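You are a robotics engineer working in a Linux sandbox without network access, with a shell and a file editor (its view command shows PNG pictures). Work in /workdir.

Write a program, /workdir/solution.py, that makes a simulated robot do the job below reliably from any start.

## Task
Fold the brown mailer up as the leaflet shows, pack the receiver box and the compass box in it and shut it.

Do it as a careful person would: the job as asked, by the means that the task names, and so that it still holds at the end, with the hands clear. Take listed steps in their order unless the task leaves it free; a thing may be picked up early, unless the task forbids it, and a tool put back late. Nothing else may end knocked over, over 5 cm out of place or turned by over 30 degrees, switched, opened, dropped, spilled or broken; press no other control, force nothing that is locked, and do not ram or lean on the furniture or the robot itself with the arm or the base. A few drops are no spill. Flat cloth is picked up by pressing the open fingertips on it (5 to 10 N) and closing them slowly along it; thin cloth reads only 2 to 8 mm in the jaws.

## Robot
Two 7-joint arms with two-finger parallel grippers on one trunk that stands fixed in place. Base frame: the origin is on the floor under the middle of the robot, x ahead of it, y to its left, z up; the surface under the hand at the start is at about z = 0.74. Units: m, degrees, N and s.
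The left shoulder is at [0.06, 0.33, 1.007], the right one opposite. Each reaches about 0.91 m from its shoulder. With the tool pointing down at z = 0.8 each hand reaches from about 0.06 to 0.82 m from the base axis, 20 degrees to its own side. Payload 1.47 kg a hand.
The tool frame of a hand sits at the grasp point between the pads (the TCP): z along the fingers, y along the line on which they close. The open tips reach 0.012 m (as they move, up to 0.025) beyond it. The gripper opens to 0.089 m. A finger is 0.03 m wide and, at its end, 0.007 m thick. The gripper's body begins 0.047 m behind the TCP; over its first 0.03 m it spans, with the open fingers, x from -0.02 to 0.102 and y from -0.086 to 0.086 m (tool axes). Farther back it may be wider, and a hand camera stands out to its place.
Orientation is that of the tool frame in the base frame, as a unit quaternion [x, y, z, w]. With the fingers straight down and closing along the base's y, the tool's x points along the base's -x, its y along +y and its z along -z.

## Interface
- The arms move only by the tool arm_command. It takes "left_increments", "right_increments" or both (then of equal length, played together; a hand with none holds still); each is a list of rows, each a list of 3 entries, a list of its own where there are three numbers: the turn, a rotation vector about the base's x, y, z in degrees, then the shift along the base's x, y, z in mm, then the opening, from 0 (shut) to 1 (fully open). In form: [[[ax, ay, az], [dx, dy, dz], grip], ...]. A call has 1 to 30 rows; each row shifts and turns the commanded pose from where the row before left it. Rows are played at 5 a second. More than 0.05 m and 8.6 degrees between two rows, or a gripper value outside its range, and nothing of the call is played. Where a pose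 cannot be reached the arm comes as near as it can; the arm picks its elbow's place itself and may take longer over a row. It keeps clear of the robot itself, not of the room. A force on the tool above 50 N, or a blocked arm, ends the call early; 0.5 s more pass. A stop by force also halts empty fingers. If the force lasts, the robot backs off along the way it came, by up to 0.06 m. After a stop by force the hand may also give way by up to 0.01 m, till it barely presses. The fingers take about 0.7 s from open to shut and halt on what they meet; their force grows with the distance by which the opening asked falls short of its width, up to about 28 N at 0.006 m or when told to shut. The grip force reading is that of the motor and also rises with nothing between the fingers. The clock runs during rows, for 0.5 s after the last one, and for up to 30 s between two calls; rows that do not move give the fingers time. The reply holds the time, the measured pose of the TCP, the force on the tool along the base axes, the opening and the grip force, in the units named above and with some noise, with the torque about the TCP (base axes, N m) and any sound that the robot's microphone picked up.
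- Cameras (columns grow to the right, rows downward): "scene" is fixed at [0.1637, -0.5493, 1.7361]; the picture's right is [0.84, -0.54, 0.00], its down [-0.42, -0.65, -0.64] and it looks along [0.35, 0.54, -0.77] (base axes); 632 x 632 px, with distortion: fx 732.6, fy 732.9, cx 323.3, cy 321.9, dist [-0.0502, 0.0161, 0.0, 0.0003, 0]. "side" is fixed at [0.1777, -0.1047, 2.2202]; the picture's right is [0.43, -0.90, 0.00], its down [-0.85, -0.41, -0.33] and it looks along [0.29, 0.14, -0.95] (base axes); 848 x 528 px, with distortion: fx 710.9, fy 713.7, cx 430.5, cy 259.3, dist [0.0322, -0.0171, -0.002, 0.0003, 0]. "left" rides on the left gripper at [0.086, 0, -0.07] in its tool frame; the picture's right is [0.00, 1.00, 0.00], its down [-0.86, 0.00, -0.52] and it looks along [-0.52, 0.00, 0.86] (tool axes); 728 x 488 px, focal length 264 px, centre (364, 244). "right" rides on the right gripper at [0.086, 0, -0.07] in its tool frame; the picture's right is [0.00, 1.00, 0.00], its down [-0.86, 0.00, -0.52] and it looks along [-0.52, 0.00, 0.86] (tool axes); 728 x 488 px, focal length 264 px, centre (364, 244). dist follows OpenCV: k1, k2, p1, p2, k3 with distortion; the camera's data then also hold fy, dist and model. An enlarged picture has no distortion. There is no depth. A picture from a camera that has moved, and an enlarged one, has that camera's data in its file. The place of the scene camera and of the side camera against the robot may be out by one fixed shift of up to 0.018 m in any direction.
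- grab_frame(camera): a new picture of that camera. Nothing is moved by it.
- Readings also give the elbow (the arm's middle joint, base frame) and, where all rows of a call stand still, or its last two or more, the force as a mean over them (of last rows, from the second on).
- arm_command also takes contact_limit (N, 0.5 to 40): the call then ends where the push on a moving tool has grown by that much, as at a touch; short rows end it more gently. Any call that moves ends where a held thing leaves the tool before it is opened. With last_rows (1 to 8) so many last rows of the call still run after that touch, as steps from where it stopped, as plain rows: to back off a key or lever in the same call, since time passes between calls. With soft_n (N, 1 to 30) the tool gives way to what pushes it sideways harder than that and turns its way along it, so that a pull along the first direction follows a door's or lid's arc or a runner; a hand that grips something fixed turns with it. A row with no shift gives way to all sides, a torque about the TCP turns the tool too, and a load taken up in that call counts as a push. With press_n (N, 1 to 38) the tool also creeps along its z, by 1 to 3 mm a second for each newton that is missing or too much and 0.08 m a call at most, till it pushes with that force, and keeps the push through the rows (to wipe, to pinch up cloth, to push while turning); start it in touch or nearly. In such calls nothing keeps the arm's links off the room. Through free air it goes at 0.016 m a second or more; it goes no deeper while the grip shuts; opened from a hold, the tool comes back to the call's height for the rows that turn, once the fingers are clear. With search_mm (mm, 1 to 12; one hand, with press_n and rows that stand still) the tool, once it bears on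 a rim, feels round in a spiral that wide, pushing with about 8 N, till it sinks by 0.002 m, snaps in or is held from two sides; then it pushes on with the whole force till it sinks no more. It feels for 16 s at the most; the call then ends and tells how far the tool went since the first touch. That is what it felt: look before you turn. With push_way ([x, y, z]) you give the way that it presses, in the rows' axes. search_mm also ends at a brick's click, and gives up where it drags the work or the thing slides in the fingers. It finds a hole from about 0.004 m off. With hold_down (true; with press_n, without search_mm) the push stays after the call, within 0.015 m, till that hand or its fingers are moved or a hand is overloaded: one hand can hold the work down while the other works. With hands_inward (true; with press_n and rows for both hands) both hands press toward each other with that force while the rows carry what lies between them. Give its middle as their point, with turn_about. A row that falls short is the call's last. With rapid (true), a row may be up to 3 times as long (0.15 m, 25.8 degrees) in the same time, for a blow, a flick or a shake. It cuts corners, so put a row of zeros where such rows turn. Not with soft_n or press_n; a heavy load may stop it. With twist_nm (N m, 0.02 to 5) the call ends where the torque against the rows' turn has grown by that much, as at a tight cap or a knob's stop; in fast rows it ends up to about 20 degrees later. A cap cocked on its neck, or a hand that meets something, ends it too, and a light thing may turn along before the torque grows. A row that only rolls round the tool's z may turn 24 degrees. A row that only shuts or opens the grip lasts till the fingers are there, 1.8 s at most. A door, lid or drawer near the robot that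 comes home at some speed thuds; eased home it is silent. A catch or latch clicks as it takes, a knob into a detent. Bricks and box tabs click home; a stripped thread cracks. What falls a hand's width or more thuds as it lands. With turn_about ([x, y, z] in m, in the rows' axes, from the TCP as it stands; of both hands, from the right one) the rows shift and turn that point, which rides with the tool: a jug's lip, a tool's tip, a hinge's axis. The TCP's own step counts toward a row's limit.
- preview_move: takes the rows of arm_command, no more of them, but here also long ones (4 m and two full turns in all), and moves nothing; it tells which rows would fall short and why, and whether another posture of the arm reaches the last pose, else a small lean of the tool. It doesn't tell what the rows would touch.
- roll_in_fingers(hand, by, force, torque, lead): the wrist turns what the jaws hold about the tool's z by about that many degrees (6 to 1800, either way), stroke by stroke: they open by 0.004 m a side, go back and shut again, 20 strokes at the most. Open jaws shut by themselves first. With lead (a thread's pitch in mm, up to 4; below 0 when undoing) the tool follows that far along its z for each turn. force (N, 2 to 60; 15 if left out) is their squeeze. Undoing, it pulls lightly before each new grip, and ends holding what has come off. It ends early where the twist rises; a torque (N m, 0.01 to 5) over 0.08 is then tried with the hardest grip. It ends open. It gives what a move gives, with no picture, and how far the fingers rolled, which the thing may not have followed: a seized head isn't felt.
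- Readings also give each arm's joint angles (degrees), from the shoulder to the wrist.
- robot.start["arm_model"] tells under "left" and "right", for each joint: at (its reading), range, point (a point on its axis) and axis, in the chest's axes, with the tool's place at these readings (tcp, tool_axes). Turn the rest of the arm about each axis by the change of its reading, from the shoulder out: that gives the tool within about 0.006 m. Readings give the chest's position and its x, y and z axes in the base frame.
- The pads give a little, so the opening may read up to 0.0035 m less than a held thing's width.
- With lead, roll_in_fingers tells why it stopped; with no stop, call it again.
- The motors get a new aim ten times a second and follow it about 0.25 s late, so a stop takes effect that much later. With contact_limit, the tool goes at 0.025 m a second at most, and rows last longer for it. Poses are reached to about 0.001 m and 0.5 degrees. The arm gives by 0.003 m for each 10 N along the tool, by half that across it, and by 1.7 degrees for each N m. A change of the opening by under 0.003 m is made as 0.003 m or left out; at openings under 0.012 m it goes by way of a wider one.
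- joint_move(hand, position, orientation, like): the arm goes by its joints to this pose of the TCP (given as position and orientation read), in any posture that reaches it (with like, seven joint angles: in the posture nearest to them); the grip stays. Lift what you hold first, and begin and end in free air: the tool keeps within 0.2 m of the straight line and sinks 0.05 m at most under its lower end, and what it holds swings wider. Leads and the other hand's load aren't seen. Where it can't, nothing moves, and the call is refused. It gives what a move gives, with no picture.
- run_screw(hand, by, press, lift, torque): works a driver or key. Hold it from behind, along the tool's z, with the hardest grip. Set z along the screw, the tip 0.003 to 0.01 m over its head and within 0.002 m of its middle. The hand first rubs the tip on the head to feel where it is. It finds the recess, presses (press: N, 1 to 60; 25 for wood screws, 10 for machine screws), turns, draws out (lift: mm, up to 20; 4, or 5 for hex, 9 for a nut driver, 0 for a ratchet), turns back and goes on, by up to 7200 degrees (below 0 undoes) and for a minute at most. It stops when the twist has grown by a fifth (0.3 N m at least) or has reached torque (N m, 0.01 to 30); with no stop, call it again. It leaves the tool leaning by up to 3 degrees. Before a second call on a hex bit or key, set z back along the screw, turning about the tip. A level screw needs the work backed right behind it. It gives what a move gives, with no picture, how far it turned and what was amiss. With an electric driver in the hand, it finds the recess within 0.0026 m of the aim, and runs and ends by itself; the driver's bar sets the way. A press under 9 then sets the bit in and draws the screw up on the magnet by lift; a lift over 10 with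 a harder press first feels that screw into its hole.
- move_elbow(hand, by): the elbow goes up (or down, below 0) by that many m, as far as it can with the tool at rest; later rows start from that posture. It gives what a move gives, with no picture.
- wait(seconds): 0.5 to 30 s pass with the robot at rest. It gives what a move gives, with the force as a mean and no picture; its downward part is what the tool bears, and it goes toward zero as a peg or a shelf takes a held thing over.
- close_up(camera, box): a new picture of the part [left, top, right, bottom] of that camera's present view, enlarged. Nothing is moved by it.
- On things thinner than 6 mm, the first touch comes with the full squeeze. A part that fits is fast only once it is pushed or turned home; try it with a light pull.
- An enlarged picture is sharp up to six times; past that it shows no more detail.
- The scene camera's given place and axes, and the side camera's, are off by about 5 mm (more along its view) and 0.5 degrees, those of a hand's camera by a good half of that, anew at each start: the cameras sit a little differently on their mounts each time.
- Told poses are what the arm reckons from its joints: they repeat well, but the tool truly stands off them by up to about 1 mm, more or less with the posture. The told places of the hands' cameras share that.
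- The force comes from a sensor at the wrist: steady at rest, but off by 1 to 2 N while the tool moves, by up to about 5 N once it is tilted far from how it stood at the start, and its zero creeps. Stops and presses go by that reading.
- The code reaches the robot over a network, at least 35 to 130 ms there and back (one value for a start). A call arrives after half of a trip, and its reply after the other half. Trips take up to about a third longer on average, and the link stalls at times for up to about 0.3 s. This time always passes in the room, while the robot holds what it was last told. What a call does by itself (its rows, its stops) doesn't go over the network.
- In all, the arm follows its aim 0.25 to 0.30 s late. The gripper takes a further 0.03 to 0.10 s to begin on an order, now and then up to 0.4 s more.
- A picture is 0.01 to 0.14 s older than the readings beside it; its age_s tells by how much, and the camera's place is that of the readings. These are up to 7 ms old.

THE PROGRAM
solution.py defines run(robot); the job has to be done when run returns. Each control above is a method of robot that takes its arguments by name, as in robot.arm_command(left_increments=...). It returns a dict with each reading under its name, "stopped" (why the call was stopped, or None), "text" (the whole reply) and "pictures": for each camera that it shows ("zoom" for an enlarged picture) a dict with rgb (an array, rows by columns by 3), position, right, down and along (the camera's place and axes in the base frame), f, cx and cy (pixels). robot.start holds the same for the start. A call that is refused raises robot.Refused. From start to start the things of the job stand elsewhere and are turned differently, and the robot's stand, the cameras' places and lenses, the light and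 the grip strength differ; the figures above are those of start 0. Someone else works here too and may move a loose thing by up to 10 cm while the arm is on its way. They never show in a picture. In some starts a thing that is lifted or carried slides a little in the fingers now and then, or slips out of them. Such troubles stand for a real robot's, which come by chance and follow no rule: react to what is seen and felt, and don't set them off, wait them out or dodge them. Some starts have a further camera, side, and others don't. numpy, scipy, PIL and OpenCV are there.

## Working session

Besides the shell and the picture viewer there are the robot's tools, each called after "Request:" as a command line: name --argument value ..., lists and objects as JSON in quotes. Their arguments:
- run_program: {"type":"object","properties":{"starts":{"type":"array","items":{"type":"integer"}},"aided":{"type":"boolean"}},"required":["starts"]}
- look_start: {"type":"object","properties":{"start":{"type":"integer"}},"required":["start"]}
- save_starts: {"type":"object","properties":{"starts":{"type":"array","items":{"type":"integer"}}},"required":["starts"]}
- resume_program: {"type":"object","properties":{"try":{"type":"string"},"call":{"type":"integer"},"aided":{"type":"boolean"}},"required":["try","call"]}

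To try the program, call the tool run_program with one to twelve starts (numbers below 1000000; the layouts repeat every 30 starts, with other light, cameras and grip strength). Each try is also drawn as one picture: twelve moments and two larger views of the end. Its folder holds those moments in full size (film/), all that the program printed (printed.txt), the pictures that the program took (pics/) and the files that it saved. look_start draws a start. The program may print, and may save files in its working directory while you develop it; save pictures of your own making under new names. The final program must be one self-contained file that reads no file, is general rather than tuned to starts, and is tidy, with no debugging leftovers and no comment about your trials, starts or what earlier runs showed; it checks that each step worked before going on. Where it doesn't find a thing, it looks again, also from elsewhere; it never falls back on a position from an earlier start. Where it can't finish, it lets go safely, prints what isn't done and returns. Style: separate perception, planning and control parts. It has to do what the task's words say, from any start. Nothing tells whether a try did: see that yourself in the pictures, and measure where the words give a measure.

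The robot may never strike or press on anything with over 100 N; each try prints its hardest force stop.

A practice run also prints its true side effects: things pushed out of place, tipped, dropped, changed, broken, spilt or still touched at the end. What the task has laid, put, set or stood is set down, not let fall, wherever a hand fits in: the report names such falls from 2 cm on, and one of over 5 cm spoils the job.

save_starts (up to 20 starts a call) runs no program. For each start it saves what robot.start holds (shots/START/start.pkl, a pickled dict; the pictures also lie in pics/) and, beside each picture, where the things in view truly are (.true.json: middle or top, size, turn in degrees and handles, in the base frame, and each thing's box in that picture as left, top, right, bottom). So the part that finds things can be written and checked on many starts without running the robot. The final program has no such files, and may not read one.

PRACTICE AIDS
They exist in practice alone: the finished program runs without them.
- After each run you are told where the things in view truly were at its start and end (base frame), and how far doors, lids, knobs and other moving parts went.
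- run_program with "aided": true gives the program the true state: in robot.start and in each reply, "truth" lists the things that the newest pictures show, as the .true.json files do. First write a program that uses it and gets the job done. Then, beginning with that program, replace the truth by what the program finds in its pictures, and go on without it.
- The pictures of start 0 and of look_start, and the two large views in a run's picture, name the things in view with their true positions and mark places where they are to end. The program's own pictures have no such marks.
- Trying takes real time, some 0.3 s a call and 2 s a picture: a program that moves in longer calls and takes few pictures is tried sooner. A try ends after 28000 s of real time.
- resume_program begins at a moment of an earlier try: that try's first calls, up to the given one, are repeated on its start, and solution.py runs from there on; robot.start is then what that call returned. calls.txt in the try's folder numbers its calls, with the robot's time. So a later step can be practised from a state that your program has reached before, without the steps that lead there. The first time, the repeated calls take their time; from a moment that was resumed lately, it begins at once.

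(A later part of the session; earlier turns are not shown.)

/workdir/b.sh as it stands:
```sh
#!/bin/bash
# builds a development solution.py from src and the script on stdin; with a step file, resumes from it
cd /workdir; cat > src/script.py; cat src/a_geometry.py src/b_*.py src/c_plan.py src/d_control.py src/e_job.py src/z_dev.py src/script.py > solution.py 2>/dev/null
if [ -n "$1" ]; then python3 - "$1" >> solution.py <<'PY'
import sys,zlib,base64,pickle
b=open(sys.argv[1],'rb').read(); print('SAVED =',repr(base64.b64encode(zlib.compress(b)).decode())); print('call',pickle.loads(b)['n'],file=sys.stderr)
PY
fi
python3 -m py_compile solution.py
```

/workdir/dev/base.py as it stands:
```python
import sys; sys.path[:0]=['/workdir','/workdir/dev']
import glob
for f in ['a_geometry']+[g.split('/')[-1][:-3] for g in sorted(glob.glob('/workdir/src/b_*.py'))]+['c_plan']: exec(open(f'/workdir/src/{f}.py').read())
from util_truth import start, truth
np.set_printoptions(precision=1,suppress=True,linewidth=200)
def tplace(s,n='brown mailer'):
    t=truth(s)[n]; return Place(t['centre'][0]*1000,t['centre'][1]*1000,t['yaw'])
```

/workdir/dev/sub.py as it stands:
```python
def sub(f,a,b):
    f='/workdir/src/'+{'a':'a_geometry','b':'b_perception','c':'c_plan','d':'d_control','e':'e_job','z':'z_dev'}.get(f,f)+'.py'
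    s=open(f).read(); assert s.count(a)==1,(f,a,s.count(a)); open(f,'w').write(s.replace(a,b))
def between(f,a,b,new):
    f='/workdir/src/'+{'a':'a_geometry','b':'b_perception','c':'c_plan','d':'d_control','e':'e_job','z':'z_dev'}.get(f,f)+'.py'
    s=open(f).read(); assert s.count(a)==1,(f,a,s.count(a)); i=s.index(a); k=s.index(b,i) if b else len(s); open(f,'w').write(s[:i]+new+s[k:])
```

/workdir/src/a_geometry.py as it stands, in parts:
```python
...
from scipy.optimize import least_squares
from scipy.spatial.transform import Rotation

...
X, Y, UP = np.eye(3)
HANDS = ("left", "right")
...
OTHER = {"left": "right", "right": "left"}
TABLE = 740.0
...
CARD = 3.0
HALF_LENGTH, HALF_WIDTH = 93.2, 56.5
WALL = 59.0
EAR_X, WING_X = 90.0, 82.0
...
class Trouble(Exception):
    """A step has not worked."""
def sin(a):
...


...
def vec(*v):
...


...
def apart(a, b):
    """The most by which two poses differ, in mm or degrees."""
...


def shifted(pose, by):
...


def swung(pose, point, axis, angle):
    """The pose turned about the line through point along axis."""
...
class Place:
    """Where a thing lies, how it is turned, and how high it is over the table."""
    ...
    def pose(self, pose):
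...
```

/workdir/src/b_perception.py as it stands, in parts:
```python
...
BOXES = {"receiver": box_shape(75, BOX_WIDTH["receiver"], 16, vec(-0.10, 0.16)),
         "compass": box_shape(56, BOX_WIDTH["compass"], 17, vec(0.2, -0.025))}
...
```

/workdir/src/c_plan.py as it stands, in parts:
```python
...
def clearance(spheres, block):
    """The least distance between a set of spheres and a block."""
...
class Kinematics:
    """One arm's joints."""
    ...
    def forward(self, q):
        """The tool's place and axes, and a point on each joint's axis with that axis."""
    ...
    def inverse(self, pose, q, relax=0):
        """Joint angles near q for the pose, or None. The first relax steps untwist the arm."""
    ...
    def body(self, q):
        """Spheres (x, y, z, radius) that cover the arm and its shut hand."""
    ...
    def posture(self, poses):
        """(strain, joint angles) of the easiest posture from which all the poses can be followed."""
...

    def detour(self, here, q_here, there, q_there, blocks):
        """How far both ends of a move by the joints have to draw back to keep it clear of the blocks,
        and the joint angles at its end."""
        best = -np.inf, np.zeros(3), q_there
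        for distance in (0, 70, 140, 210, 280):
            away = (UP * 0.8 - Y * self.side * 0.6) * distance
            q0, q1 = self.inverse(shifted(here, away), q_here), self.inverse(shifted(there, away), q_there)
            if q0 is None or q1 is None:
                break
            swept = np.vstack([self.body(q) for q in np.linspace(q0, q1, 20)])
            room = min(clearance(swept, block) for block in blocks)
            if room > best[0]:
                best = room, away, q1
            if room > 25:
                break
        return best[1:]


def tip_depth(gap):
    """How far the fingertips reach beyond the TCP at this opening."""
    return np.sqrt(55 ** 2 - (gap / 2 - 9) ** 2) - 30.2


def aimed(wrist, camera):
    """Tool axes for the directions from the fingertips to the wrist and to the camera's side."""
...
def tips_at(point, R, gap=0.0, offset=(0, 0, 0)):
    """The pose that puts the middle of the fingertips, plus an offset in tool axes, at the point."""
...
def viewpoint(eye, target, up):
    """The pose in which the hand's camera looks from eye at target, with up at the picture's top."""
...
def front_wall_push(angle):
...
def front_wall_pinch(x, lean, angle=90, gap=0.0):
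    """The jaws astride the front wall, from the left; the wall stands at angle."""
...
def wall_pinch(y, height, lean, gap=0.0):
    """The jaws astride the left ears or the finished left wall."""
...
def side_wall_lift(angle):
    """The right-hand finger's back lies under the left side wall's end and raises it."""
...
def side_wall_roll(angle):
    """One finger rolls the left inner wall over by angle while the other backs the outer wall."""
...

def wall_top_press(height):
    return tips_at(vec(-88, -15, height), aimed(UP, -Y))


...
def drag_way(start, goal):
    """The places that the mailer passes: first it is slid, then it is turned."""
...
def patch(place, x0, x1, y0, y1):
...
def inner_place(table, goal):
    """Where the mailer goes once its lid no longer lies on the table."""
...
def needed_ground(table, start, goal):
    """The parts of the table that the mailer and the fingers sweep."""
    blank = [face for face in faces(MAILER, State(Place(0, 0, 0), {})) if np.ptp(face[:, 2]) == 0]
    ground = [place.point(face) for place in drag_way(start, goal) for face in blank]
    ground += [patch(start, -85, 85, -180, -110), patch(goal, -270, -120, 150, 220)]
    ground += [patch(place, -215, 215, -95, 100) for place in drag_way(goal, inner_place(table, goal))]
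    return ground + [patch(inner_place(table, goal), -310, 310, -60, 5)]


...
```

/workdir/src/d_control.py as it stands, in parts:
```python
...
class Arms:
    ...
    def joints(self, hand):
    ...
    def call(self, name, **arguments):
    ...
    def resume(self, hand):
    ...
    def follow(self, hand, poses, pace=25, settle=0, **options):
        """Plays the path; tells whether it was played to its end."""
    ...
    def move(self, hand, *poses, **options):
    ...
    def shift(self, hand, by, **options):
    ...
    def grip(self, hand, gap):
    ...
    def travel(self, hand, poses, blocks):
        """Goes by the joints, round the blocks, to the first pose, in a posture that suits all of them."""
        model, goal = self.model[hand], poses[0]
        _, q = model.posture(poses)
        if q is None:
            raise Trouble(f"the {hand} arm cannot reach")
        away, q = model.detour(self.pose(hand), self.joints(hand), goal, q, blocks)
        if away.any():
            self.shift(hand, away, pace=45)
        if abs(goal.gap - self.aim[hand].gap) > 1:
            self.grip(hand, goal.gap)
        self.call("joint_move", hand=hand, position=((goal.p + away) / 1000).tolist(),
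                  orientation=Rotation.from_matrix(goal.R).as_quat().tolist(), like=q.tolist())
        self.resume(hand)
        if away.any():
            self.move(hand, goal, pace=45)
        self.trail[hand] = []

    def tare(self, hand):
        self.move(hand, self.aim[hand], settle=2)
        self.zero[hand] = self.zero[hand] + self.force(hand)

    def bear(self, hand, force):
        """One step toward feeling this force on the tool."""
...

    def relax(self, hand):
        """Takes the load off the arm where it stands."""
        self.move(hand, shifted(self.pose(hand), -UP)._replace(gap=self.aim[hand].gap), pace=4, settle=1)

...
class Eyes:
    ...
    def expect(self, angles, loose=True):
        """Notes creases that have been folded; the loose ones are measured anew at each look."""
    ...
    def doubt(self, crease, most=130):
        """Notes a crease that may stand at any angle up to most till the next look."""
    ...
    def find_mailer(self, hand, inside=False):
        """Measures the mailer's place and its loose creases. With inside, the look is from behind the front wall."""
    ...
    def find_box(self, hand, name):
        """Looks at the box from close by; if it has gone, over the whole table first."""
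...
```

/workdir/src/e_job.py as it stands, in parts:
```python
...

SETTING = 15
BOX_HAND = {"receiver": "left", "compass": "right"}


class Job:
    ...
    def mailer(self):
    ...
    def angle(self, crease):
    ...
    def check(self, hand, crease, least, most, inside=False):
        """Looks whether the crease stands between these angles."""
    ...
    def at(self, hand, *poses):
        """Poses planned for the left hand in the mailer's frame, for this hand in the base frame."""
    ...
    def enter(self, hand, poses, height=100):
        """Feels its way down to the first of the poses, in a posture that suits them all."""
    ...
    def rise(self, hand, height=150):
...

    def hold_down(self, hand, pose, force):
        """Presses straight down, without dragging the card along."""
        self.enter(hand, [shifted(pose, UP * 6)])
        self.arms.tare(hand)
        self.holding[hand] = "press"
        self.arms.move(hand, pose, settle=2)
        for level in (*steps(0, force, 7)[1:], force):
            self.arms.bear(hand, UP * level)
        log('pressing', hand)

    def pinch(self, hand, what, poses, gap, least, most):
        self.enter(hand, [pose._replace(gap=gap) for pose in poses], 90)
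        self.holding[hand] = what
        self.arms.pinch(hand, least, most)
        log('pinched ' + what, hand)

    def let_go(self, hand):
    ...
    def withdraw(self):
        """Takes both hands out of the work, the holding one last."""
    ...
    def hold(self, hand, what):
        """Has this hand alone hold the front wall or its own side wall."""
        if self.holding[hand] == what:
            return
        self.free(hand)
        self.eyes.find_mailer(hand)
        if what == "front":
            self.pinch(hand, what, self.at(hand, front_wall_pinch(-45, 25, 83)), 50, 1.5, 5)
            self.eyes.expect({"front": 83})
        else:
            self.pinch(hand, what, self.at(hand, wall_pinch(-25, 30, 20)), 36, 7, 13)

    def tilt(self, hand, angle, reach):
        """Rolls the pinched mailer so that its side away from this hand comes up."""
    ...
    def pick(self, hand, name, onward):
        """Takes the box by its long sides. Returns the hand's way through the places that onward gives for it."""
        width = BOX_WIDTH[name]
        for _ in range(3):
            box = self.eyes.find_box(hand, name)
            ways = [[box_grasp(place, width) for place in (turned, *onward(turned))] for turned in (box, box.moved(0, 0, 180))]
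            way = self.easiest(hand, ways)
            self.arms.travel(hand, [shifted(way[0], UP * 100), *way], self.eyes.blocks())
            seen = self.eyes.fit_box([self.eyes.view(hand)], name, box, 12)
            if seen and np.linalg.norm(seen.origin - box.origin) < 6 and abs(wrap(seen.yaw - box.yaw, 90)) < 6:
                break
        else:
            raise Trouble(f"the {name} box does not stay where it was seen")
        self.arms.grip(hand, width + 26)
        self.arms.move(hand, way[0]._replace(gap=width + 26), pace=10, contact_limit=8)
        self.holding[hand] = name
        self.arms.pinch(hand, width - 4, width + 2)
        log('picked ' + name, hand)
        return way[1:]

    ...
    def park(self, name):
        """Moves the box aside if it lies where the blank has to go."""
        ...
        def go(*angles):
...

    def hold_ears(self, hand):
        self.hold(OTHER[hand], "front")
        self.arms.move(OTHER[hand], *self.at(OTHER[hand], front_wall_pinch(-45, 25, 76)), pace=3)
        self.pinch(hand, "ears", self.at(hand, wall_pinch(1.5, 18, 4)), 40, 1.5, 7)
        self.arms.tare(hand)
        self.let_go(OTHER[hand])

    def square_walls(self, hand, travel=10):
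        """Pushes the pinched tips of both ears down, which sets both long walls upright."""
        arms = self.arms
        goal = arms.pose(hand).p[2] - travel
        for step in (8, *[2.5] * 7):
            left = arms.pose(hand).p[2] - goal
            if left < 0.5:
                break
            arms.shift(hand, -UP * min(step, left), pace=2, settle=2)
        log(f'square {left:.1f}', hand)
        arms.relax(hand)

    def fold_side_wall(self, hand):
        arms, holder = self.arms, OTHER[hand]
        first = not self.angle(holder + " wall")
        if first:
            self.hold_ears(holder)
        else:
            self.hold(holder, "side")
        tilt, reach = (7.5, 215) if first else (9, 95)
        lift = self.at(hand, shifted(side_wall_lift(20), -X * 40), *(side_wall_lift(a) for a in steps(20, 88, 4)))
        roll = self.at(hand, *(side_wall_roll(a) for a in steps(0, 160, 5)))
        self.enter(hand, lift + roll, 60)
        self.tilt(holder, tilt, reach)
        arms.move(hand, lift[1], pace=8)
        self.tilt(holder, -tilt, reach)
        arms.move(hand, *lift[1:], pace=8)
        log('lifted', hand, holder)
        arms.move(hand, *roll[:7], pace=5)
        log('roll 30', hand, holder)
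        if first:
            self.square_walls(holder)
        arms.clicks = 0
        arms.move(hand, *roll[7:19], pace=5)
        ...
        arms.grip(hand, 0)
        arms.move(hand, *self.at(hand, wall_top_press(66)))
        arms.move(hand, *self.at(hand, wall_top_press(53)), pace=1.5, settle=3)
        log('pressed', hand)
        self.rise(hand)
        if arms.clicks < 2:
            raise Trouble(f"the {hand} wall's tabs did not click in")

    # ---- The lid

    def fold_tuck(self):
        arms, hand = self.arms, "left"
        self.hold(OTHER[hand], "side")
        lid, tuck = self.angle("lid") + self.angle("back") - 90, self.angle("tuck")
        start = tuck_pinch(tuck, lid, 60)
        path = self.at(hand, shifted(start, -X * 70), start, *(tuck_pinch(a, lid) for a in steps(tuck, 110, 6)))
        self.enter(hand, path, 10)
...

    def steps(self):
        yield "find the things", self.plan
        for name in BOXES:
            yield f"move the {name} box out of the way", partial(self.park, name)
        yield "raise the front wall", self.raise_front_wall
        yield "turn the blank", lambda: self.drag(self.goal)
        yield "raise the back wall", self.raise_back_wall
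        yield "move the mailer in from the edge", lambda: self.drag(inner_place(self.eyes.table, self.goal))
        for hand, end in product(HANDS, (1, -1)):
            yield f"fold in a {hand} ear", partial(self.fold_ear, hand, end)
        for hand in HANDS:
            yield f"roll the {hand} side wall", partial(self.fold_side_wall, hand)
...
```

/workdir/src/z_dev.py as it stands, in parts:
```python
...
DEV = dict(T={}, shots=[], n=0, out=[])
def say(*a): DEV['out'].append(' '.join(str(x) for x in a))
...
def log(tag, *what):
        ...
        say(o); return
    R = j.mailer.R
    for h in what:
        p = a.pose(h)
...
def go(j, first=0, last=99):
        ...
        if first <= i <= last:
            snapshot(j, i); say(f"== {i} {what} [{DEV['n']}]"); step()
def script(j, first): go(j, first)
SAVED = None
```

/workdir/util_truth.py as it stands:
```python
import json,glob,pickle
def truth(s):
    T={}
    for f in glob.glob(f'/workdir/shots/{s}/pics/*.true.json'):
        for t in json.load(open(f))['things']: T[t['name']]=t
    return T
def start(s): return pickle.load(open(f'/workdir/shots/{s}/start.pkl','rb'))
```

```bash
cd /workdir; cat > dev/l4.py <<'EOF'
exec(open('/workdir/dev/base.py').read())
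np.set_printoptions(precision=0)
K=Kinematics(start(1),'right'); m=Place(613.2,79.5,35.8)
path=[m.pose(p) for p in (shifted(front_wall_push(15), -Y * 15), *(front_wall_push(a) for a in steps(15, 145, 4)))]
P=[shifted(path[0],UP*70),*path[::3],path[-1]]
s,q=K.posture(P); print(q)
for p in path+path[:12:-2]: q=K.inverse(p,q)
p=path[:12:-2][-1]; p=shifted(p,UP*(TABLE+150-p.p[2])); q=K.inverse(p,q); print(p.p,q)
eye,target=vec(-60,-130,300),vec(-30,-40,0); back=m.R@Y; o=m.origin+back*max(0,10-eye@back)
g=viewpoint(o+eye,o+target,X); s,q1=K.posture([g]); print(g.p,q1,s)
print(np.array([K.forward(x)[0] for x in np.linspace(q,q1,8)]))
EOF
python3 dev/l4.py; tail -3 runs/055_start1/calls.txt
```

```text
[16. 53.  0. 59. 21. 76. 64.]
[637. -25. 890.] [16. 50.  4. 59. 26. 81. 67.]
[479.  46. 937.] [ 43.   4.  -2. 130. -58.  15. 100.] 39.755149296099304
[[637. -25. 890.]
 [636. -39. 881.]
 [635. -48. 885.]
 [631. -47. 898.]
 [618. -34. 915.]
 [591. -11. 930.]
 [545.  18. 938.]
 [479.  46. 937.]]
71 154.2 s arm_command
72 156.1 s arm_command
73 157.8 s arm_command
```

```bash
cd /workdir; python3 - <<'EOF'
exec(open('/workdir/dev/sub.py').read())
# travel with fall-backs
between('c','    def detour(self','def tip_depth','''    def detours(self, here, q_here, there, q_there, blocks, other):
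        """How far both ends of a move by the joints may draw back, with the joint angles at its end.
        The shortest that keeps clear of the blocks and of the other arm comes first."""
        cramped = []
        for distance in (0, 70, 140, 210, 280):
            away = (UP * 0.8 - Y * self.side * 0.6) * distance
            q0, q1 = self.inverse(shifted(here, away), q_here), self.inverse(shifted(there, away), q_there)
            if distance == 0:
                q0, q1 = q_here, q_there
            if q0 is None or q1 is None:
                break
            swept = np.vstack([self.body(q) for q in np.linspace(q0, q1, 20)])
            room = min((cdist(swept[:, :3], other[:, :3]) - swept[:, 3:] - other[:, 3]).min(), *(clearance(swept, block) for block in blocks))
            if room > 25:
                yield away, q1
            else:
                cramped.append((room - distance / 100, away, q1))
        yield from (option[1:] for option in sorted(cramped, key=lambda option: -option[0]))


''')
sub('a','from scipy.spatial.transform','from scipy.spatial.distance import cdist\nfrom scipy.spatial.transform')
between('d','        away, q = model.detour(','    def tare','''        here = self.aim[hand]
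        for away, end in model.detours(here, self.joints(hand), goal, q, blocks, self.body(OTHER[hand])):
            if apart(self.aim[hand], shifted(here, away)) > 1 and not self.follow(hand, [shifted(here, away)], pace=45):
                continue
            if abs(goal.gap - self.aim[hand].gap) > 1:
                self.grip(hand, goal.gap)
                here = here._replace(gap=goal.gap)
            try:
                self.call("joint_move", hand=hand, position=((goal.p + away) / 1000).tolist(),
                          orientation=Rotation.from_matrix(goal.R).as_quat().tolist(), like=end.tolist())
            except Trouble:
                log('refused')
                continue
            self.resume(hand)
            self.trail[hand] = []
            if self.reading["stopped"]:
                break
            if apart(self.aim[hand], goal) > 2:
                self.move(hand, goal, pace=45)
            self.trail[hand] = []
            return
        raise Trouble(f"the {hand} arm found no free way")

''')
sub('d','''    def relax(self''','''    def steer(self, hand, point, step):
        """One step toward having the tool truly at the point, whatever the arm gives."""
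        self.shift(hand, np.clip(point - self.pose(hand).p, -step, step), pace=2, settle=2)

    def relax(self''')
sub('c','''    ground += [patch(place, -215, 215, -95, 100) for place in drag_way(goal, inner_place(table, goal))]
    return ground + [patch(inner_place(table, goal), -310, 310, -60, 5)]
''','''    ground += [patch(place, -220, 220, -70, 70) for place in drag_way(goal, inner_place(table, goal))]
    return ground + [patch(inner_place(table, goal), -290, 290, -95, 100)]
''')
sub('c','''def wall_top_press(height):
    return tips_at(vec(-88, -15, height), aimed(UP, -Y))
''','''def curled_wall_lift(angle):
    """The jaws, set as half way through the roll, raise a side wall that has sprung back curled."""
    return swung(side_wall_roll(75), vec(-HALF_LENGTH, 0, CARD / 2), Y, angle - 90)


def wall_top_press(x):
    return tips_at(vec(x, -15, WALL + CARD + 1), aimed(UP, -Y))
''')
between('e','    def hold_down(self','    def pinch(self','''    def press(self, hand, pose, force):
        """Presses straight down from just over the pose, without dragging the card along."""
        self.arms.tare(hand)
        self.holding[hand] = "press"
        self.arms.move(hand, pose, settle=2)
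        for level in (*steps(0, force, 7)[1:], force):
            self.arms.bear(hand, UP * level)
        log('pressing', hand)

    def hold_down(self, hand, pose, force):
        self.enter(hand, [shifted(pose, UP * 6)])
        self.press(hand, pose, force)

''')
sub('e','''            self.pinch(hand, what, self.at(hand, wall_pinch(-25, 30, 20)), 36, 7, 13)
''','''            self.pinch(hand, what, self.at(hand, wall_pinch(-25, 30, 20)), 36, 7, 13)
        self.eyes.find_mailer(OTHER[hand])
''')
sub('e','''        eyes.find_mailer(hand)
        if self.angle("front") < 12:
''','''        eyes.find_mailer(hand)
        if np.linalg.norm(self.at(holder, press)[0].p - arms.pose(holder).p) > 12:
            raise Trouble("the blank was moved before it was held")
        if self.angle("front") < 12:
''')
between('e','    def hold_ears(self','    # ---- The lid','''    def hold_ears(self, hand):
        """Pinches the tips of both ears, with both long walls leaning out alike."""
        self.hold(OTHER[hand], "front")
        lean = np.clip(self.angle("back"), 70, 80)
        self.arms.move(OTHER[hand], *self.at(OTHER[hand], front_wall_pinch(-45, 25, lean)), pace=3)
        self.pinch(hand, "ears", self.at(hand, wall_pinch(1.5, 18, 4)), 40, 1.5, 7)
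        self.let_go(OTHER[hand])
        self.eyes.expect({"front": lean})
        self.eyes.find_mailer(OTHER[hand])

    def square_walls(self, hand):
        """Pushes the pinched tips of both ears down, which sets both long walls upright."""
        arms = self.arms
        goal = arms.pose(hand).p - UP * 52 * sin(87.5 - self.angle("back"))
        for step in (8, *[3] * 9):
            arms.steer(hand, goal, step)
            if arms.pose(hand).p[2] - goal[2] < 0.5:
                break
        log(f'square {arms.pose(hand).p - goal}', hand)
        arms.relax(hand)

    def roll_side_wall(self, hand):
        """Raises the side wall and rolls it over the ears."""
        arms, holder = self.arms, OTHER[hand]
        first, curled = self.angle(holder + " wall") < 80, self.angle(hand + " top") > 0
        if first:
            self.hold_ears(holder)
        else:
            self.hold(holder, "side")
        if curled:
            lift = self.at(hand, shifted(curled_wall_lift(48), vec(-25, 0, 10)), *(curled_wall_lift(a) for a in steps(48, 90, 4)))
            roll = self.at(hand, *(side_wall_roll(a) for a in steps(75, 160, 5)))
        else:
            lift = self.at(hand, shifted(side_wall_lift(20), -X * 40), *(side_wall_lift(a) for a in steps(20, 88, 4)),
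                           *(side_wall_roll(a) for a in steps(0, 30, 5)))
            roll = self.at(hand, *(side_wall_roll(a) for a in steps(30, 160, 5)))
        self.enter(hand, lift + roll, 60)
        self.eyes.doubt(hand + " wall", 90)
        if not curled:
            tilt, reach = (7.5, 215) if first else (9, 95)
            self.tilt(holder, tilt, reach)
            arms.move(hand, lift[1], pace=8)
            self.tilt(holder, -tilt, reach)
        arms.move(hand, *lift[1:], pace=6)
        log('lifted', hand, holder)
        if first:
            self.square_walls(holder)
        self.eyes.expect({hand + " top": 50, hand + " inner": 55}, loose=False)
        arms.move(hand, *roll, pace=5)
        log('roll 160', hand, holder)

    def fold_side_wall(self, hand):
        """Rolls the wall, squeezes its tabs over their slots and presses them in."""
        arms, wall = self.arms, hand + " wall"
        arms.clicks = 0
        if self.angle(wall) < 80:
            self.roll_side_wall(hand)
            arms.move(hand, *self.at(hand, wall_pinch(-28, 19, 0, 6)), settle=5)
            log('squeezed', hand)
            arms.move(hand, *self.at(hand, wall_pinch(-28, 4, 0, 6)), pace=1, settle=2)
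            log('slid', hand)
            arms.relax(hand)
            arms.grip(hand, 30)
            self.rise(hand, 100)
        self.eyes.doubt(wall, 90)
        self.check(hand, wall, 84, 96)
        self.eyes.expect({wall: 90, hand + " top": 90, hand + " inner": 90}, loose=False)
        for force in (22, 32):
            self.hold_down(hand, *self.at(hand, wall_top_press(-EAR_X)), force)
            self.let_go(hand)
            if arms.clicks >= 2:
                break
        self.eyes.doubt(wall, 90)
        self.check(hand, wall, 86, 94)
        self.eyes.expect({wall: 90}, loose=False)

''')
between('e','    def steps(self):','        yield "find','''    def recover(self):
        """Frees the hands and looks how things stand."""
        self.withdraw()
        if self.goal:
            self.eyes.find_mailer("right", inside=not self.angle("back"))
            for name in BOXES if self.angle("right wall") < 80 else ():
                self.eyes.find_box(BOX_HAND[name], name)
                self.park(name)

    def attempt(self, what, step):
        """Does the step, several times if need be; tells whether it has worked."""
        for count in range(TRIES):
            try:
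                if count:
                    self.recover()
                step()
                return True
            except Trouble as trouble:
                print(f"Trying to {what}: {trouble}.")
                log(f'TROUBLE {trouble}', *HANDS)
        return False

    def steps(self):
''')
sub('e','SETTING = 15\n','SETTING = 15\nTRIES = 4\n')
sub('z',"say(f\"== {i} {what} [{DEV['n']}]\"); step()","say(f\"== {i} {what} [{DEV['n']}]\")\n            if not j.attempt(what, step): raise Trouble('gave up')")
sub('z',"    R = j.mailer.R\n","    if not j.eyes.mailer: return say(o)\n    R = j.mailer.R\n")
EOF
cat > dev/lg.sh <<'EOF'
#!/bin/bash
# lg.sh RUNDIR [from-step]: a short log
sed -n "/== ${2:-[0-9]*} /,\$p" /workdir/runs/$1*/log.txt | grep -v "prise \|changed by as much" | sed 's/ | off.*//; s/LLW=10?\? //; s/ \(L\|R\)\(B\|F\)E=\(89\|90\|91\)?\?//g; s/ \(L\|R\)\(IW\|OW\|WT\)=\(90\|91\)?\?//g; s/  */ /g; s/\[ /[/g' | cut -c1-${3:-200}
EOF
chmod +x dev/lg.sh
./b.sh runs/055_start11/step11.pkl <<'EOF'
TRIES = 2
def script(j, first): go(j, first)
EOF
```

```text
call 247
```

Request:
resume_program --try "runs/055_start11" --call 247 --aided true

```text
start 11: the program ran to its end; ended at 1364 s after 337 calls; force stops 0; side effects: none; picture: runs/057_start11/film.png
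truly, at the start (base frame, m): brown mailer middle [0.607, 0.004, 0.741], turned -120.0 degrees; receiver box middle [0.67, 0.267, 0.748], turned -33.0 degrees; brown mailer inside top [0.61, 0.002, 0.743], turned -120.0 degrees; compass box middle [0.592, -0.245, 0.748], turned -69.0 degrees; brown mailer right inner wall middle [0.512, -0.159, 0.741], turned to 0.0 degrees (shut 90.0, open 0.0); brown mailer right wall top middle [0.528, -0.131, 0.741], turned to 0.0 degrees (shut 90.0, open 0.0); brown mailer left front ear middle [0.592, 0.146, 0.741], turned to -0.0 degrees (shut 90.0, open 0.0); brown mailer right front ear middle [0.476, -0.053, 0.741], turned to -0.0 degrees (shut 90.0, open 0.0); brown mailer right outer wall middle [0.545, -0.102, 0.741], turned to -0.0 degrees (shut 90.0, open 0.0); brown mailer front wall middle [0.533, 0.047, 0.741], turned to 0.0 degrees (shut 90.0, open 0.0); brown mailer right back ear middle [0.622, -0.138, 0.741], turned to 0.0 degrees (shut 90.0, open 0.0); brown mailer left outer wall middle [0.669, 0.11, 0.741], turned to -0.0 degrees (shut 90.0, open 0.0); brown mailer left wall top middle [0.685, 0.138, 0.741], turned to 0.0 degrees (shut 90.0, open 0.0); brown mailer left inner wall middle [0.702, 0.166, 0.741], turned to 0.0 degrees (shut 90.0, open 0.0); brown mailer right lid wing middle [0.702, -0.172, 0.741], turned to 0.0 degrees (shut 90.0, open 0.0)
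truly, at the end (base frame, m): brown mailer middle [0.525, 0.025, 0.741], turned -90.0 degrees; receiver box middle [0.522, 0.058, 0.751], turned -180.0 degrees; brown mailer inside top [0.529, 0.025, 0.743], turned -90.0 degrees; compass box middle [0.522, -0.008, 0.751], turned 0.0 degrees; brown mailer right wall top middle [0.525, -0.066, 0.801], turned to 87.6 degrees (shut 90.0, open 0.0); brown mailer right front ear middle [0.493, -0.065, 0.77], turned to 89.5 degrees (shut 90.0, open 0.0); brown mailer right lid wing middle [0.525, -0.058, 0.777], turned to 89.0 degrees (shut 90.0, open 0.0); brown mailer right inner wall middle [0.525, -0.062, 0.772], turned to 91.7 degrees (shut 90.0, open 0.0); brown mailer right outer wall middle [0.525, -0.069, 0.771], turned to 89.5 degrees (shut 90.0, open 0.0); brown mailer lid middle [0.526, 0.025, 0.798], turned to 91.2 degrees (shut 90.0, open 0.0); brown mailer front wall middle [0.468, 0.025, 0.771], turned to 89.2 degrees (shut 90.0, open 0.0); brown mailer tuck flap middle [0.471, 0.025, 0.77], turned to 88.4 degrees (shut 90.0, open 0.0); brown mailer right back ear middle [0.556, -0.066, 0.769], turned to 89.5 degrees (shut 90.0, open 0.0); brown mailer back wall middle [0.581, 0.024, 0.771], turned to 91.2 degrees (shut 90.0, open 0.0); brown mailer left wall top middle [0.526, 0.115, 0.801], turned to 87.0 degrees (shut 90.0, open 0.0); brown mailer left lid wing middle [0.526, 0.107, 0.777], turned to 89.0 degrees (shut 90.0, open 0.0)
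truly, parts that move: brown mailer right inner wall turns from 90 (shut) to 0 (open) degrees: 0 at the start, 0 to 109.4 on the way, 91.7 at the end; brown mailer right wall top turns from 90 (shut) to 0 (open) degrees: 0 at the start, -0.2 to 99.2 on the way, 87.6 at the end; brown mailer left front ear turns from 90 (shut) to 0 (open) degrees: -0 at the start, -0 to 106.8 on the way, 89.5 at the end; brown mailer right front ear turns from 90 (shut) to 0 (open) degrees: -0 at the start, -0 to 94.2 on the way, 89.5 at the end; brown mailer right outer wall turns from 90 (shut) to 0 (open) degrees: -0 at the start, -0 to 90.4 on the way, 89.5 at the end; brown mailer front wall turns from 90 (shut) to 0 (open) degrees: 0 at the start, 0 to 89.8 on the way, 89.2 at the end; brown mailer right back ear turns from 90 (shut) to 0 (open) degrees: 0 at the start, 0 to 94 on the way, 89.5 at the end; brown mailer left outer wall turns from 90 (shut) to 0 (open) degrees: -0 at the start, -0 to 94.6 on the way, 89.5 at the end
Trying to pack the compass box: the right jaws shut to 56.0 mm.
real 923 s, cpu 44
```

```bash
cd /workdir; dev/lg.sh 057
```

```text
== 11 roll the left side wall [247]
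[254 t637] pinched ears |r e[-0.7 0.1 0.4] F[-0.8 0.1 1.6] g3.2/0 | BW=73 FW=74
[262 t650] look | 525.5 25.3 -90.5 n253 s0.96 err [-0.7 0.5] -0.5 left front=74 back=74 lid=-0 LW=9 RW=-1 || BW=73 FW=74
[272 t677] lifted |l e[0.8 1.8 0.7] F[-0.4 0.5 1. ] g27.2/27 |r e[-0.7 -0.5 -0. ] F[0.6 -0.2 1. ] g3.2/0 | BW=73 FW=74 LBE=106 LFE=106 LIW=8 LOW=95 LWT=10 RBE=92 RFE=92
[278 t685] square [0.5 -0.5 -0.1] |r e[-3.4 4.2 8.2] F[0.4 1. 12.4] g3.2/0 | BW=74? FW=87 LBE=95 LFE=95 LIW=11 LWT=14
[280 t693] roll 160 |l e[1.2 2.2 1.2] F[1. 1.2 4.1] g28.3/29 |r e[-1. -0.7 0.4] F[0.3 -0.8 4.8] g3.2/0 | BW=88 FW=88 LIW=59 LWT=99
[281 t695] squeezed |l e[2.1 2.4 2.4] F[1.1 0.5 5.3] g16.8/6 | BW=88 FW=88 LIW=93 LOW=89 LWT=77
[282 t699] slid |l e[2. 3. 14.7] F[-1.2 -5.6 29.2] g16.0/6 | BW=88 FW=88 LIW=98 LWT=73
[291 t714] look | 524.9 25.6 -90.6 n180 s0.89 err [-0.4 1.1] -0.4 left front=88 back=88 lid=0 LW=10 RW=-0 LW=90 || BW=88 FW=88 LIW=102? LWT=77
 SOUND [297] heard: click, click
[302 t738] pressing |l e[2.6 5. 12.9] F[-0.2 -0.7 19.6] g0.0/0 | BW=88? FW=88 LIW=92 LWT=88
[310 t751] look | 524.5 26.0 -90.6 n209 s0.89 err [0. 1.5] -0.4 left front=89 back=87 lid=1 LW=10 RW=-0 LW=90 || BW=88 FW=88 LWT=88
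== 12 roll the right side wall [310]
[321 t769] look | 524.7 25.7 -90.5 n253 s0.91 err [-0.3 1.3] -0.5 left front=89 back=88 lid=0 LW=10 RW=0 || BW=88 FW=88 LWT=88
[327 t786] pinched side |l e[-0.3 0.5 0.2] F[-0.9 -0.7 -0.1] g9.6/0 | BW=88 FW=88 LIW=92 LWT=89
[332 t792] look | 524.9 24.9 -90.4 n265 s0.97 err [-1.1 1.1] -0.6 right front=100 back=87 lid=1 LW=8 RW=2 || BW=88 FW=88 LIW=92 LWT=89
[342 t817] lifted |r e[-0.4 -0.6 0.4] F[1.7 -0.5 2. ] g26.8/27 |l e[-0.5 0.6 0.2] F[-3.1 -0.5 -0.2] g9.6/0 | BW=88 FW=88 LIW=92 LWT=89 RIW=13 RWT=16
[343 t824] roll 160 |r e[-1.6 -1.1 0.7] F[-1.6 0.3 3.3] g28.9/29 |l e[0.3 0.2 0.2] F[-0.2 -0.7 -0.2] g9.6/0 | BW=88? FW=88 LIW=92 LWT=89 RIW=58 RWT=99
[344 t825] squeezed |r e[-0.9 -0.6 2.8] F[-1.2 0.8 7.6] g9.2/6 | BW=88? FW=88 LIW=92 LWT=89 RIW=109 RWT=71
 SOUND [345] heard: click, click
[345 t829] slid |r e[-1.1 0.5 10.1] F[1.2 -2.6 20.6] g9.6/6 | BW=88? FW=89 LIW=92 LWT=88 RIW=100 RWT=81
[354 t843] look | 525.5 25.2 -90.8 n201 s0.97 err [-0.8 0.5] -0.2 right front=108 back=89 lid=1 LW=10 RW=0 RW=90 || BW=89 FW=89 LIW=92 LWT=88 RIW=98? RWT=81
[365 t869] pressing |r e[-3.2 4.7 13.5] F[-0.2 -0.5 20. ] g0.0/0 | BW=89? FW=89 LIW=92 LWT=88 RIW=92 RWT=88
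[373 t882] look | 525.8 25.1 -90.8 n204 s0.97 err [-0.9 0.2] -0.2 right front=104 back=89 lid=1 LW=10 RW=0 RW=90 || BW=89 FW=90 LIW=92 LWT=88 RWT=88
== 13 pack the receiver box [373]
[384 t902] look | 525.1 25.0 -90.5 n217 s0.93 err [-1. 0.9] -0.5 left front=108 back=89 lid=0 LW=10 RW=0 || BW=89 FW=90 LIW=92 LWT=87 RWT=88
[389 t909] receiver | 606.4 342.1 -33.2 n41 s0.65 err [0.3 2.5] 0.2
[392 t914] receiver | 607.0 342.3 -33.3 n35 s0.73 err [-0.1 2. ] 0.3
[395 t922] picked receiver |l e[-0.7 -0.6 0.2] F[-0.3 0.1 0.1] g44.5/0 | BW=89 FW=90 LIW=92 LWT=87 RWT=88
[400 t935] set down |l e[0. 0. 0.] F[-0.5 -0. 0.4] g44.5/0 | BW=90 FW=90 LIW=92 LWT=87 RWT=88
[408 t949] receiver | 522.6 58.2 -180.6 n47 s0.98 err [-0.4 0.2] 0.6
== 14 pack the compass box [408]
[416 t961] look | 525.7 25.1 -90.7 n235 s0.97 err [-0.9 0.3] -0.3 right front=108 back=89 lid=1 LW=9 RW=1 || BW=90 FW=90 LIW=92? LWT=87 RWT=88
[421 t968] compass | 595.0 -218.9 28.8 n31 s0.74 err [0.1 4.4] -89.8
[424 t974] compass | 593.5 -216.0 118.6 n41 s0.98 err [1.1 -0. ] 0.4
[427 t982] TROUBLE the right jaws shut to 56.0 mm |l e[0.5 0.1 0.3] F[-0.2 0.1 0.4] g0.0/0 |r e[-0.1 0.5 0.3] F[0.1 -0.1 -0.4] g56.0/0 | BW=90 FW=90 LIW=92 LWT=87 RWT=88
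[437 t1003] look | 525.9 25.0 -90.7 n232 s0.97 err [-1. 0.1] -0.3 right front=108 back=89 lid=1 LW=9 RW=1 || BW=90 FW=90 LIW=92? LWT=87 RWT=88
[442 t1009] look | 525.8 25.0 -90.6 n264 s0.96 err [-1. 0.2] -0.4 right front=90 back=89 lid=0 LW=9 RW=1 || BW=90 FW=90 LIW=92? LWT=87 RWT=88
[447 t1017] compass | 595.4 -220.6 -61.2 n39 s0.74 err [-1.5 0.4] 0.2
[452 t1024] compass | 595.8 -220.2 -61.3 n38 s0.90 err [-1.4 -0.1] 0.3
[455 t1033] picked compass |r e[0.2 -0.9 0.4] F[0.1 -0.1 -0.3] g52.0/0 | BW=90 FW=90 LIW=92 LWT=87 RWT=88
[460 t1044] set down |r e[0. 0. 0.] F[-0.1 0.2 -0.3] g52.0/0 | BW=90 FW=90 LIW=92 LWT=87 RWT=88
[468 t1058] compass | 518.7 -7.8 -269.4 n31 s0.74 err [0.7 -4.3] 89.4
== 15 fold the tuck flap [468]
[473 t1066] look | 525.8 24.2 -90.6 n234 s0.97 err [-0.8 0.2] -0.4 right front=102 back=89 lid=1 LW=9 RW=1 || BW=90 FW=90 LIW=92? LWT=87 RWT=88
[479 t1084] pinched side |r e[-0.3 0.2 -0.7] F[-1.1 -0.3 0.3] g9.6/0 | BW=90 FW=90 LIW=92 LWT=87 RIW=92 RWT=88
[484 t1090] look | 525.1 23.6 -90.4 n176 s0.88 err [-0.4 0.9] 0.4 left front=110 back=89 lid=0 LW=10 RW=-0 || BW=90 FW=90 LIW=92? LWT=87 RIW=92 RWT=88
[493 t1124] tuck set |l e[1.3 -0.9 0.4] F[-0.2 -4.6 1.8] g3.2/0 |r e[-0.3 0.5 -0.7] F[-1.3 1.4 0.1] g9.6/0 | BW=89 FW=90 LIW=92? LLW=-23 LWT=87 lid=2 RIW=92 RWT=88 TF=108
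[502 t1139] look | 525.1 23.9 -90.4 n200 s0.94 err [-0.1 0.9] 0.4 left front=110 back=89 lid=2 LW=-9 RW=-0 tuck=63 || BW=90 FW=90 LIW=92? LLW=-9 LWT=87 RIW=92 RWT=88 TF=63
== 16 fold the left wing [502]
[509 t1174] wing set |l e[-1.2 0.2 -0. ] F[-0.9 -2.5 -2.1] g0.0/0 |r e[0.1 0.4 -0.4] F[-0.3 0.3 0.1] g9.6/0 | BW=90? FW=90 LIW=92 LLW=142 LWT=87 lid=-2 RIW=92 RWT=88 TF=63?
[515 t1186] look | 525.1 23.6 -90.3 n185 s0.93 err [-0.4 0.9] 0.3 left front=110 back=90 lid=-2 LW=91 RW=-1 tuck=63 || BW=90 FW=90 LIW=92? LLW=85 LWT=87 RIW=92 RWT=88 TF=63
== 17 fold the right wing [515]
[526 t1204] look | 525.2 23.8 -90.3 n224 s0.97 err [-0.2 0.8] 0.3 left front=126 back=90 lid=-2 LW=91 RW=-1 tuck=63 || BW=90 FW=90 LIW=92 LLW=85 LWT=87 RIW=92? RWT=88 TF=63
[532 t1221] pinched side |l e[-0.7 0.3 0.5] F[-0.6 -0.8 -0.3] g9.6/0 | BW=90 FW=90 LIW=93 LLW=85 LWT=88 RIW=92 RWT=88 TF=63
[537 t1227] look | 526.3 24.5 -90.5 n212 s0.95 err [-0.5 -0.3] 0.5 right front=133 back=90 lid=-1 LW=84 RW=-1 tuck=63 || BW=90 FW=90 LIW=93 LLW=85 LWT=88 RIW=92? RWT=88 TF=63
[544 t1262] wing set |r e[0.6 -0.5 -0.9] F[2. -1. -3.8] g0.0/0 |l e[-1. 0.5 0.5] F[-1.7 0.3 0.1] g9.6/0 | BW=90? FW=90 LIW=93 LLW=85 LWT=88 lid=-2 RIW=92 RLW=146 RWT=88 TF=63?
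[550 t1274] look | 526.3 24.6 -90.5 n203 s0.96 err [-0.4 -0.3] 0.5 right front=129 back=89 lid=-1 LW=84 RW=90 tuck=63 || BW=90 FW=90 LIW=93 LLW=84 LWT=88 RIW=92? RLW=87 RWT=88 TF=63
== 18 shut the lid [550]
[562 t1300] pressing |l e[0.8 1.7 5.4] F[-0.3 -1.3 11.4] g0.0/0 | BW=90 FW=90 LIW=92 LLW=84 LWT=87 RIW=92? RLW=87 RWT=88 TF=63
[568 t1318] shutting |r e[0.3 -0.6 1.6] F[0.3 1. 2.7] g85.2/85 |l e[0.4 1.7 5.4] F[-0.1 -0.5 11.8] g0.0/0 | BW=90 FW=90 LIW=92 LLW=88 LWT=87 lid=51 RIW=92? RLW=88 RWT=88 TF=63
[569 t1323] shutting |r e[0.9 -0.8 1.1] F[-4.3 -0.6 2. ] g45.2/44 |l e[0.5 1.7 5.4] F[-0.1 -0.3 11.9] g0.0/0 | BW=90 FW=90 LIW=92 LLW=88 LWT=87 lid=65 RIW=92? RLW=88 RWT=88 TF=112
[570 t1327] shutting |r e[0.8 -0. 1.3] F[1.2 0.3 3. ] g85.2/85 |l e[0.5 1.6 5.4] F[0. -0.2 11.7] g0.0/0 | BW=90? FW=89 LIW=92 LLW=89 LWT=87 lid=91 RIW=92? RLW=89 RWT=88 TF=88
[584 t1364] look | 525.0 24.5 -90.3 n208 s0.99 err [-0.5 0. ] 0.3 right front=129 back=91 lid=88 LW=84 RW=90 tuck=89 || BW=91 FW=89 LIW=92? LLW=89 LWT=87 lid=91 RIW=92 RLW=89 RWT=88 TF=88
```

View /workdir/runs/057_start11/film.png

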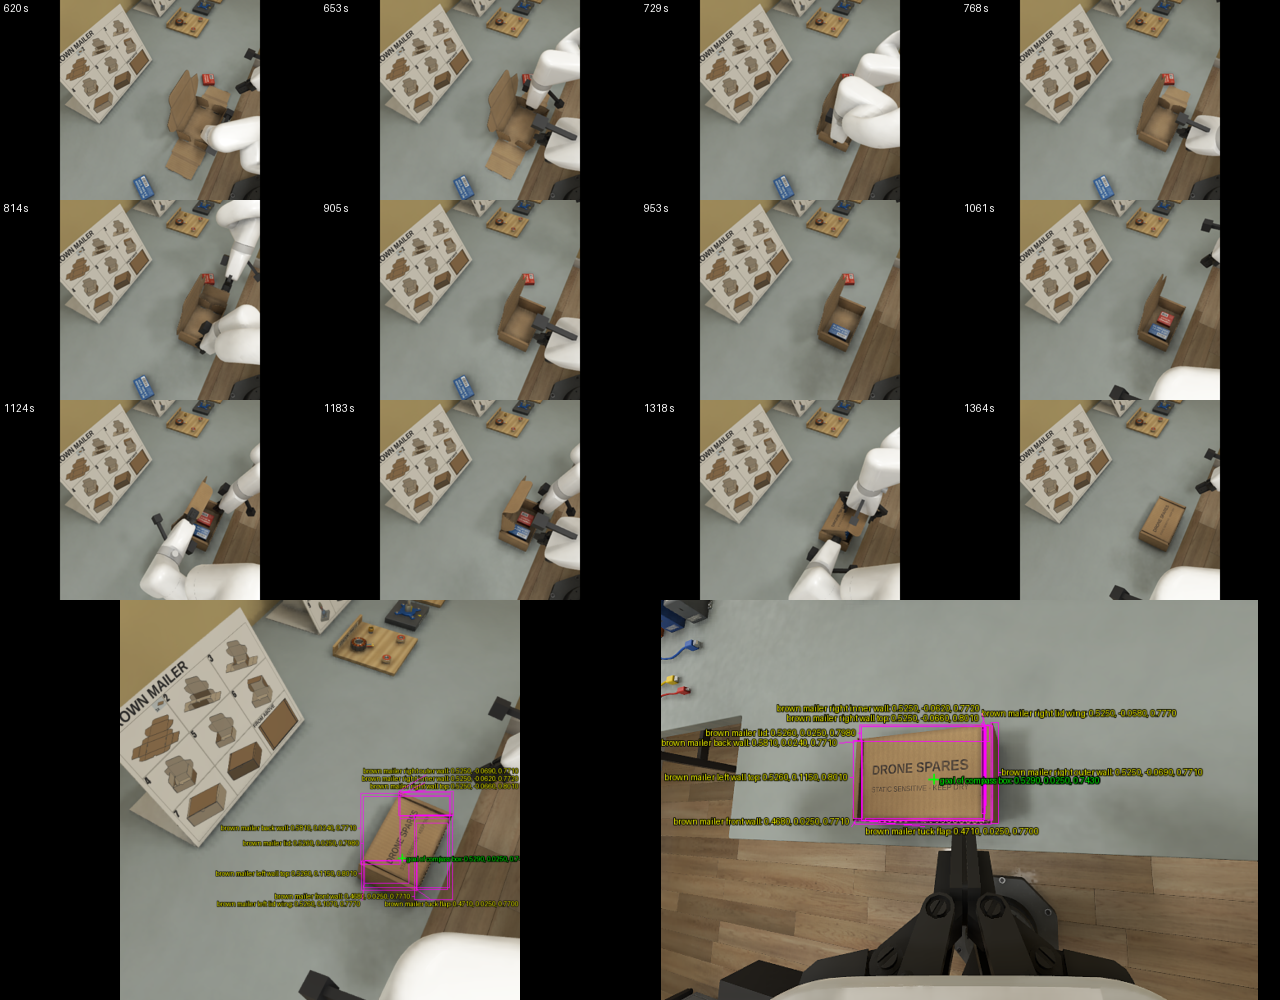

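```bash
cd /workdir; python3 - <<'EOF'
exec(open('/workdir/dev/sub.py').read())
sub('e','self.arms.pinch(hand, width - 4, width + 2)','self.arms.pinch(hand, width - 4, width + 6)')
between('e','    def fold_side_wall(self','        self.eyes.doubt(wall, 90)\n        self.check(hand, wall, 84','''    def hook_tabs(self, hand):
        """Squeezes the inner wall against the ears, easing its tabs over the base, and draws them down into their slots."""
        arms = self.arms
        for height in (19, 23, 26, 29):
            arms.move(hand, *self.at(hand, wall_pinch(-28, height, 0, 6)), settle=4)
            log('squeezed', hand)
            if arms.pose(hand).gap < 10.5:
                break
        arms.move(hand, *self.at(hand, wall_pinch(-28, 4, 0, 6)), pace=1, settle=2)
        log('slid', hand)
        arms.relax(hand)
        arms.grip(hand, 30)
        self.rise(hand, 100)

    def fold_side_wall(self, hand):
        arms, wall = self.arms, hand + " wall"
        arms.clicks = 0
        if self.angle(wall) < 80:
            self.roll_side_wall(hand)
            self.hook_tabs(hand)
''')
sub('e','self.eyes.expect({wall: 90, hand + " top": 90, hand + " inner": 90}, loose=False)','self.eyes.expect({wall: 90, hand + " top": 90, hand + " inner": 90, "front": 89}, loose=False)')
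sub('e','for force in (22, 32):','for force in (25, 33):')
EOF
./b.sh </dev/null
```

```text
(no output)
```

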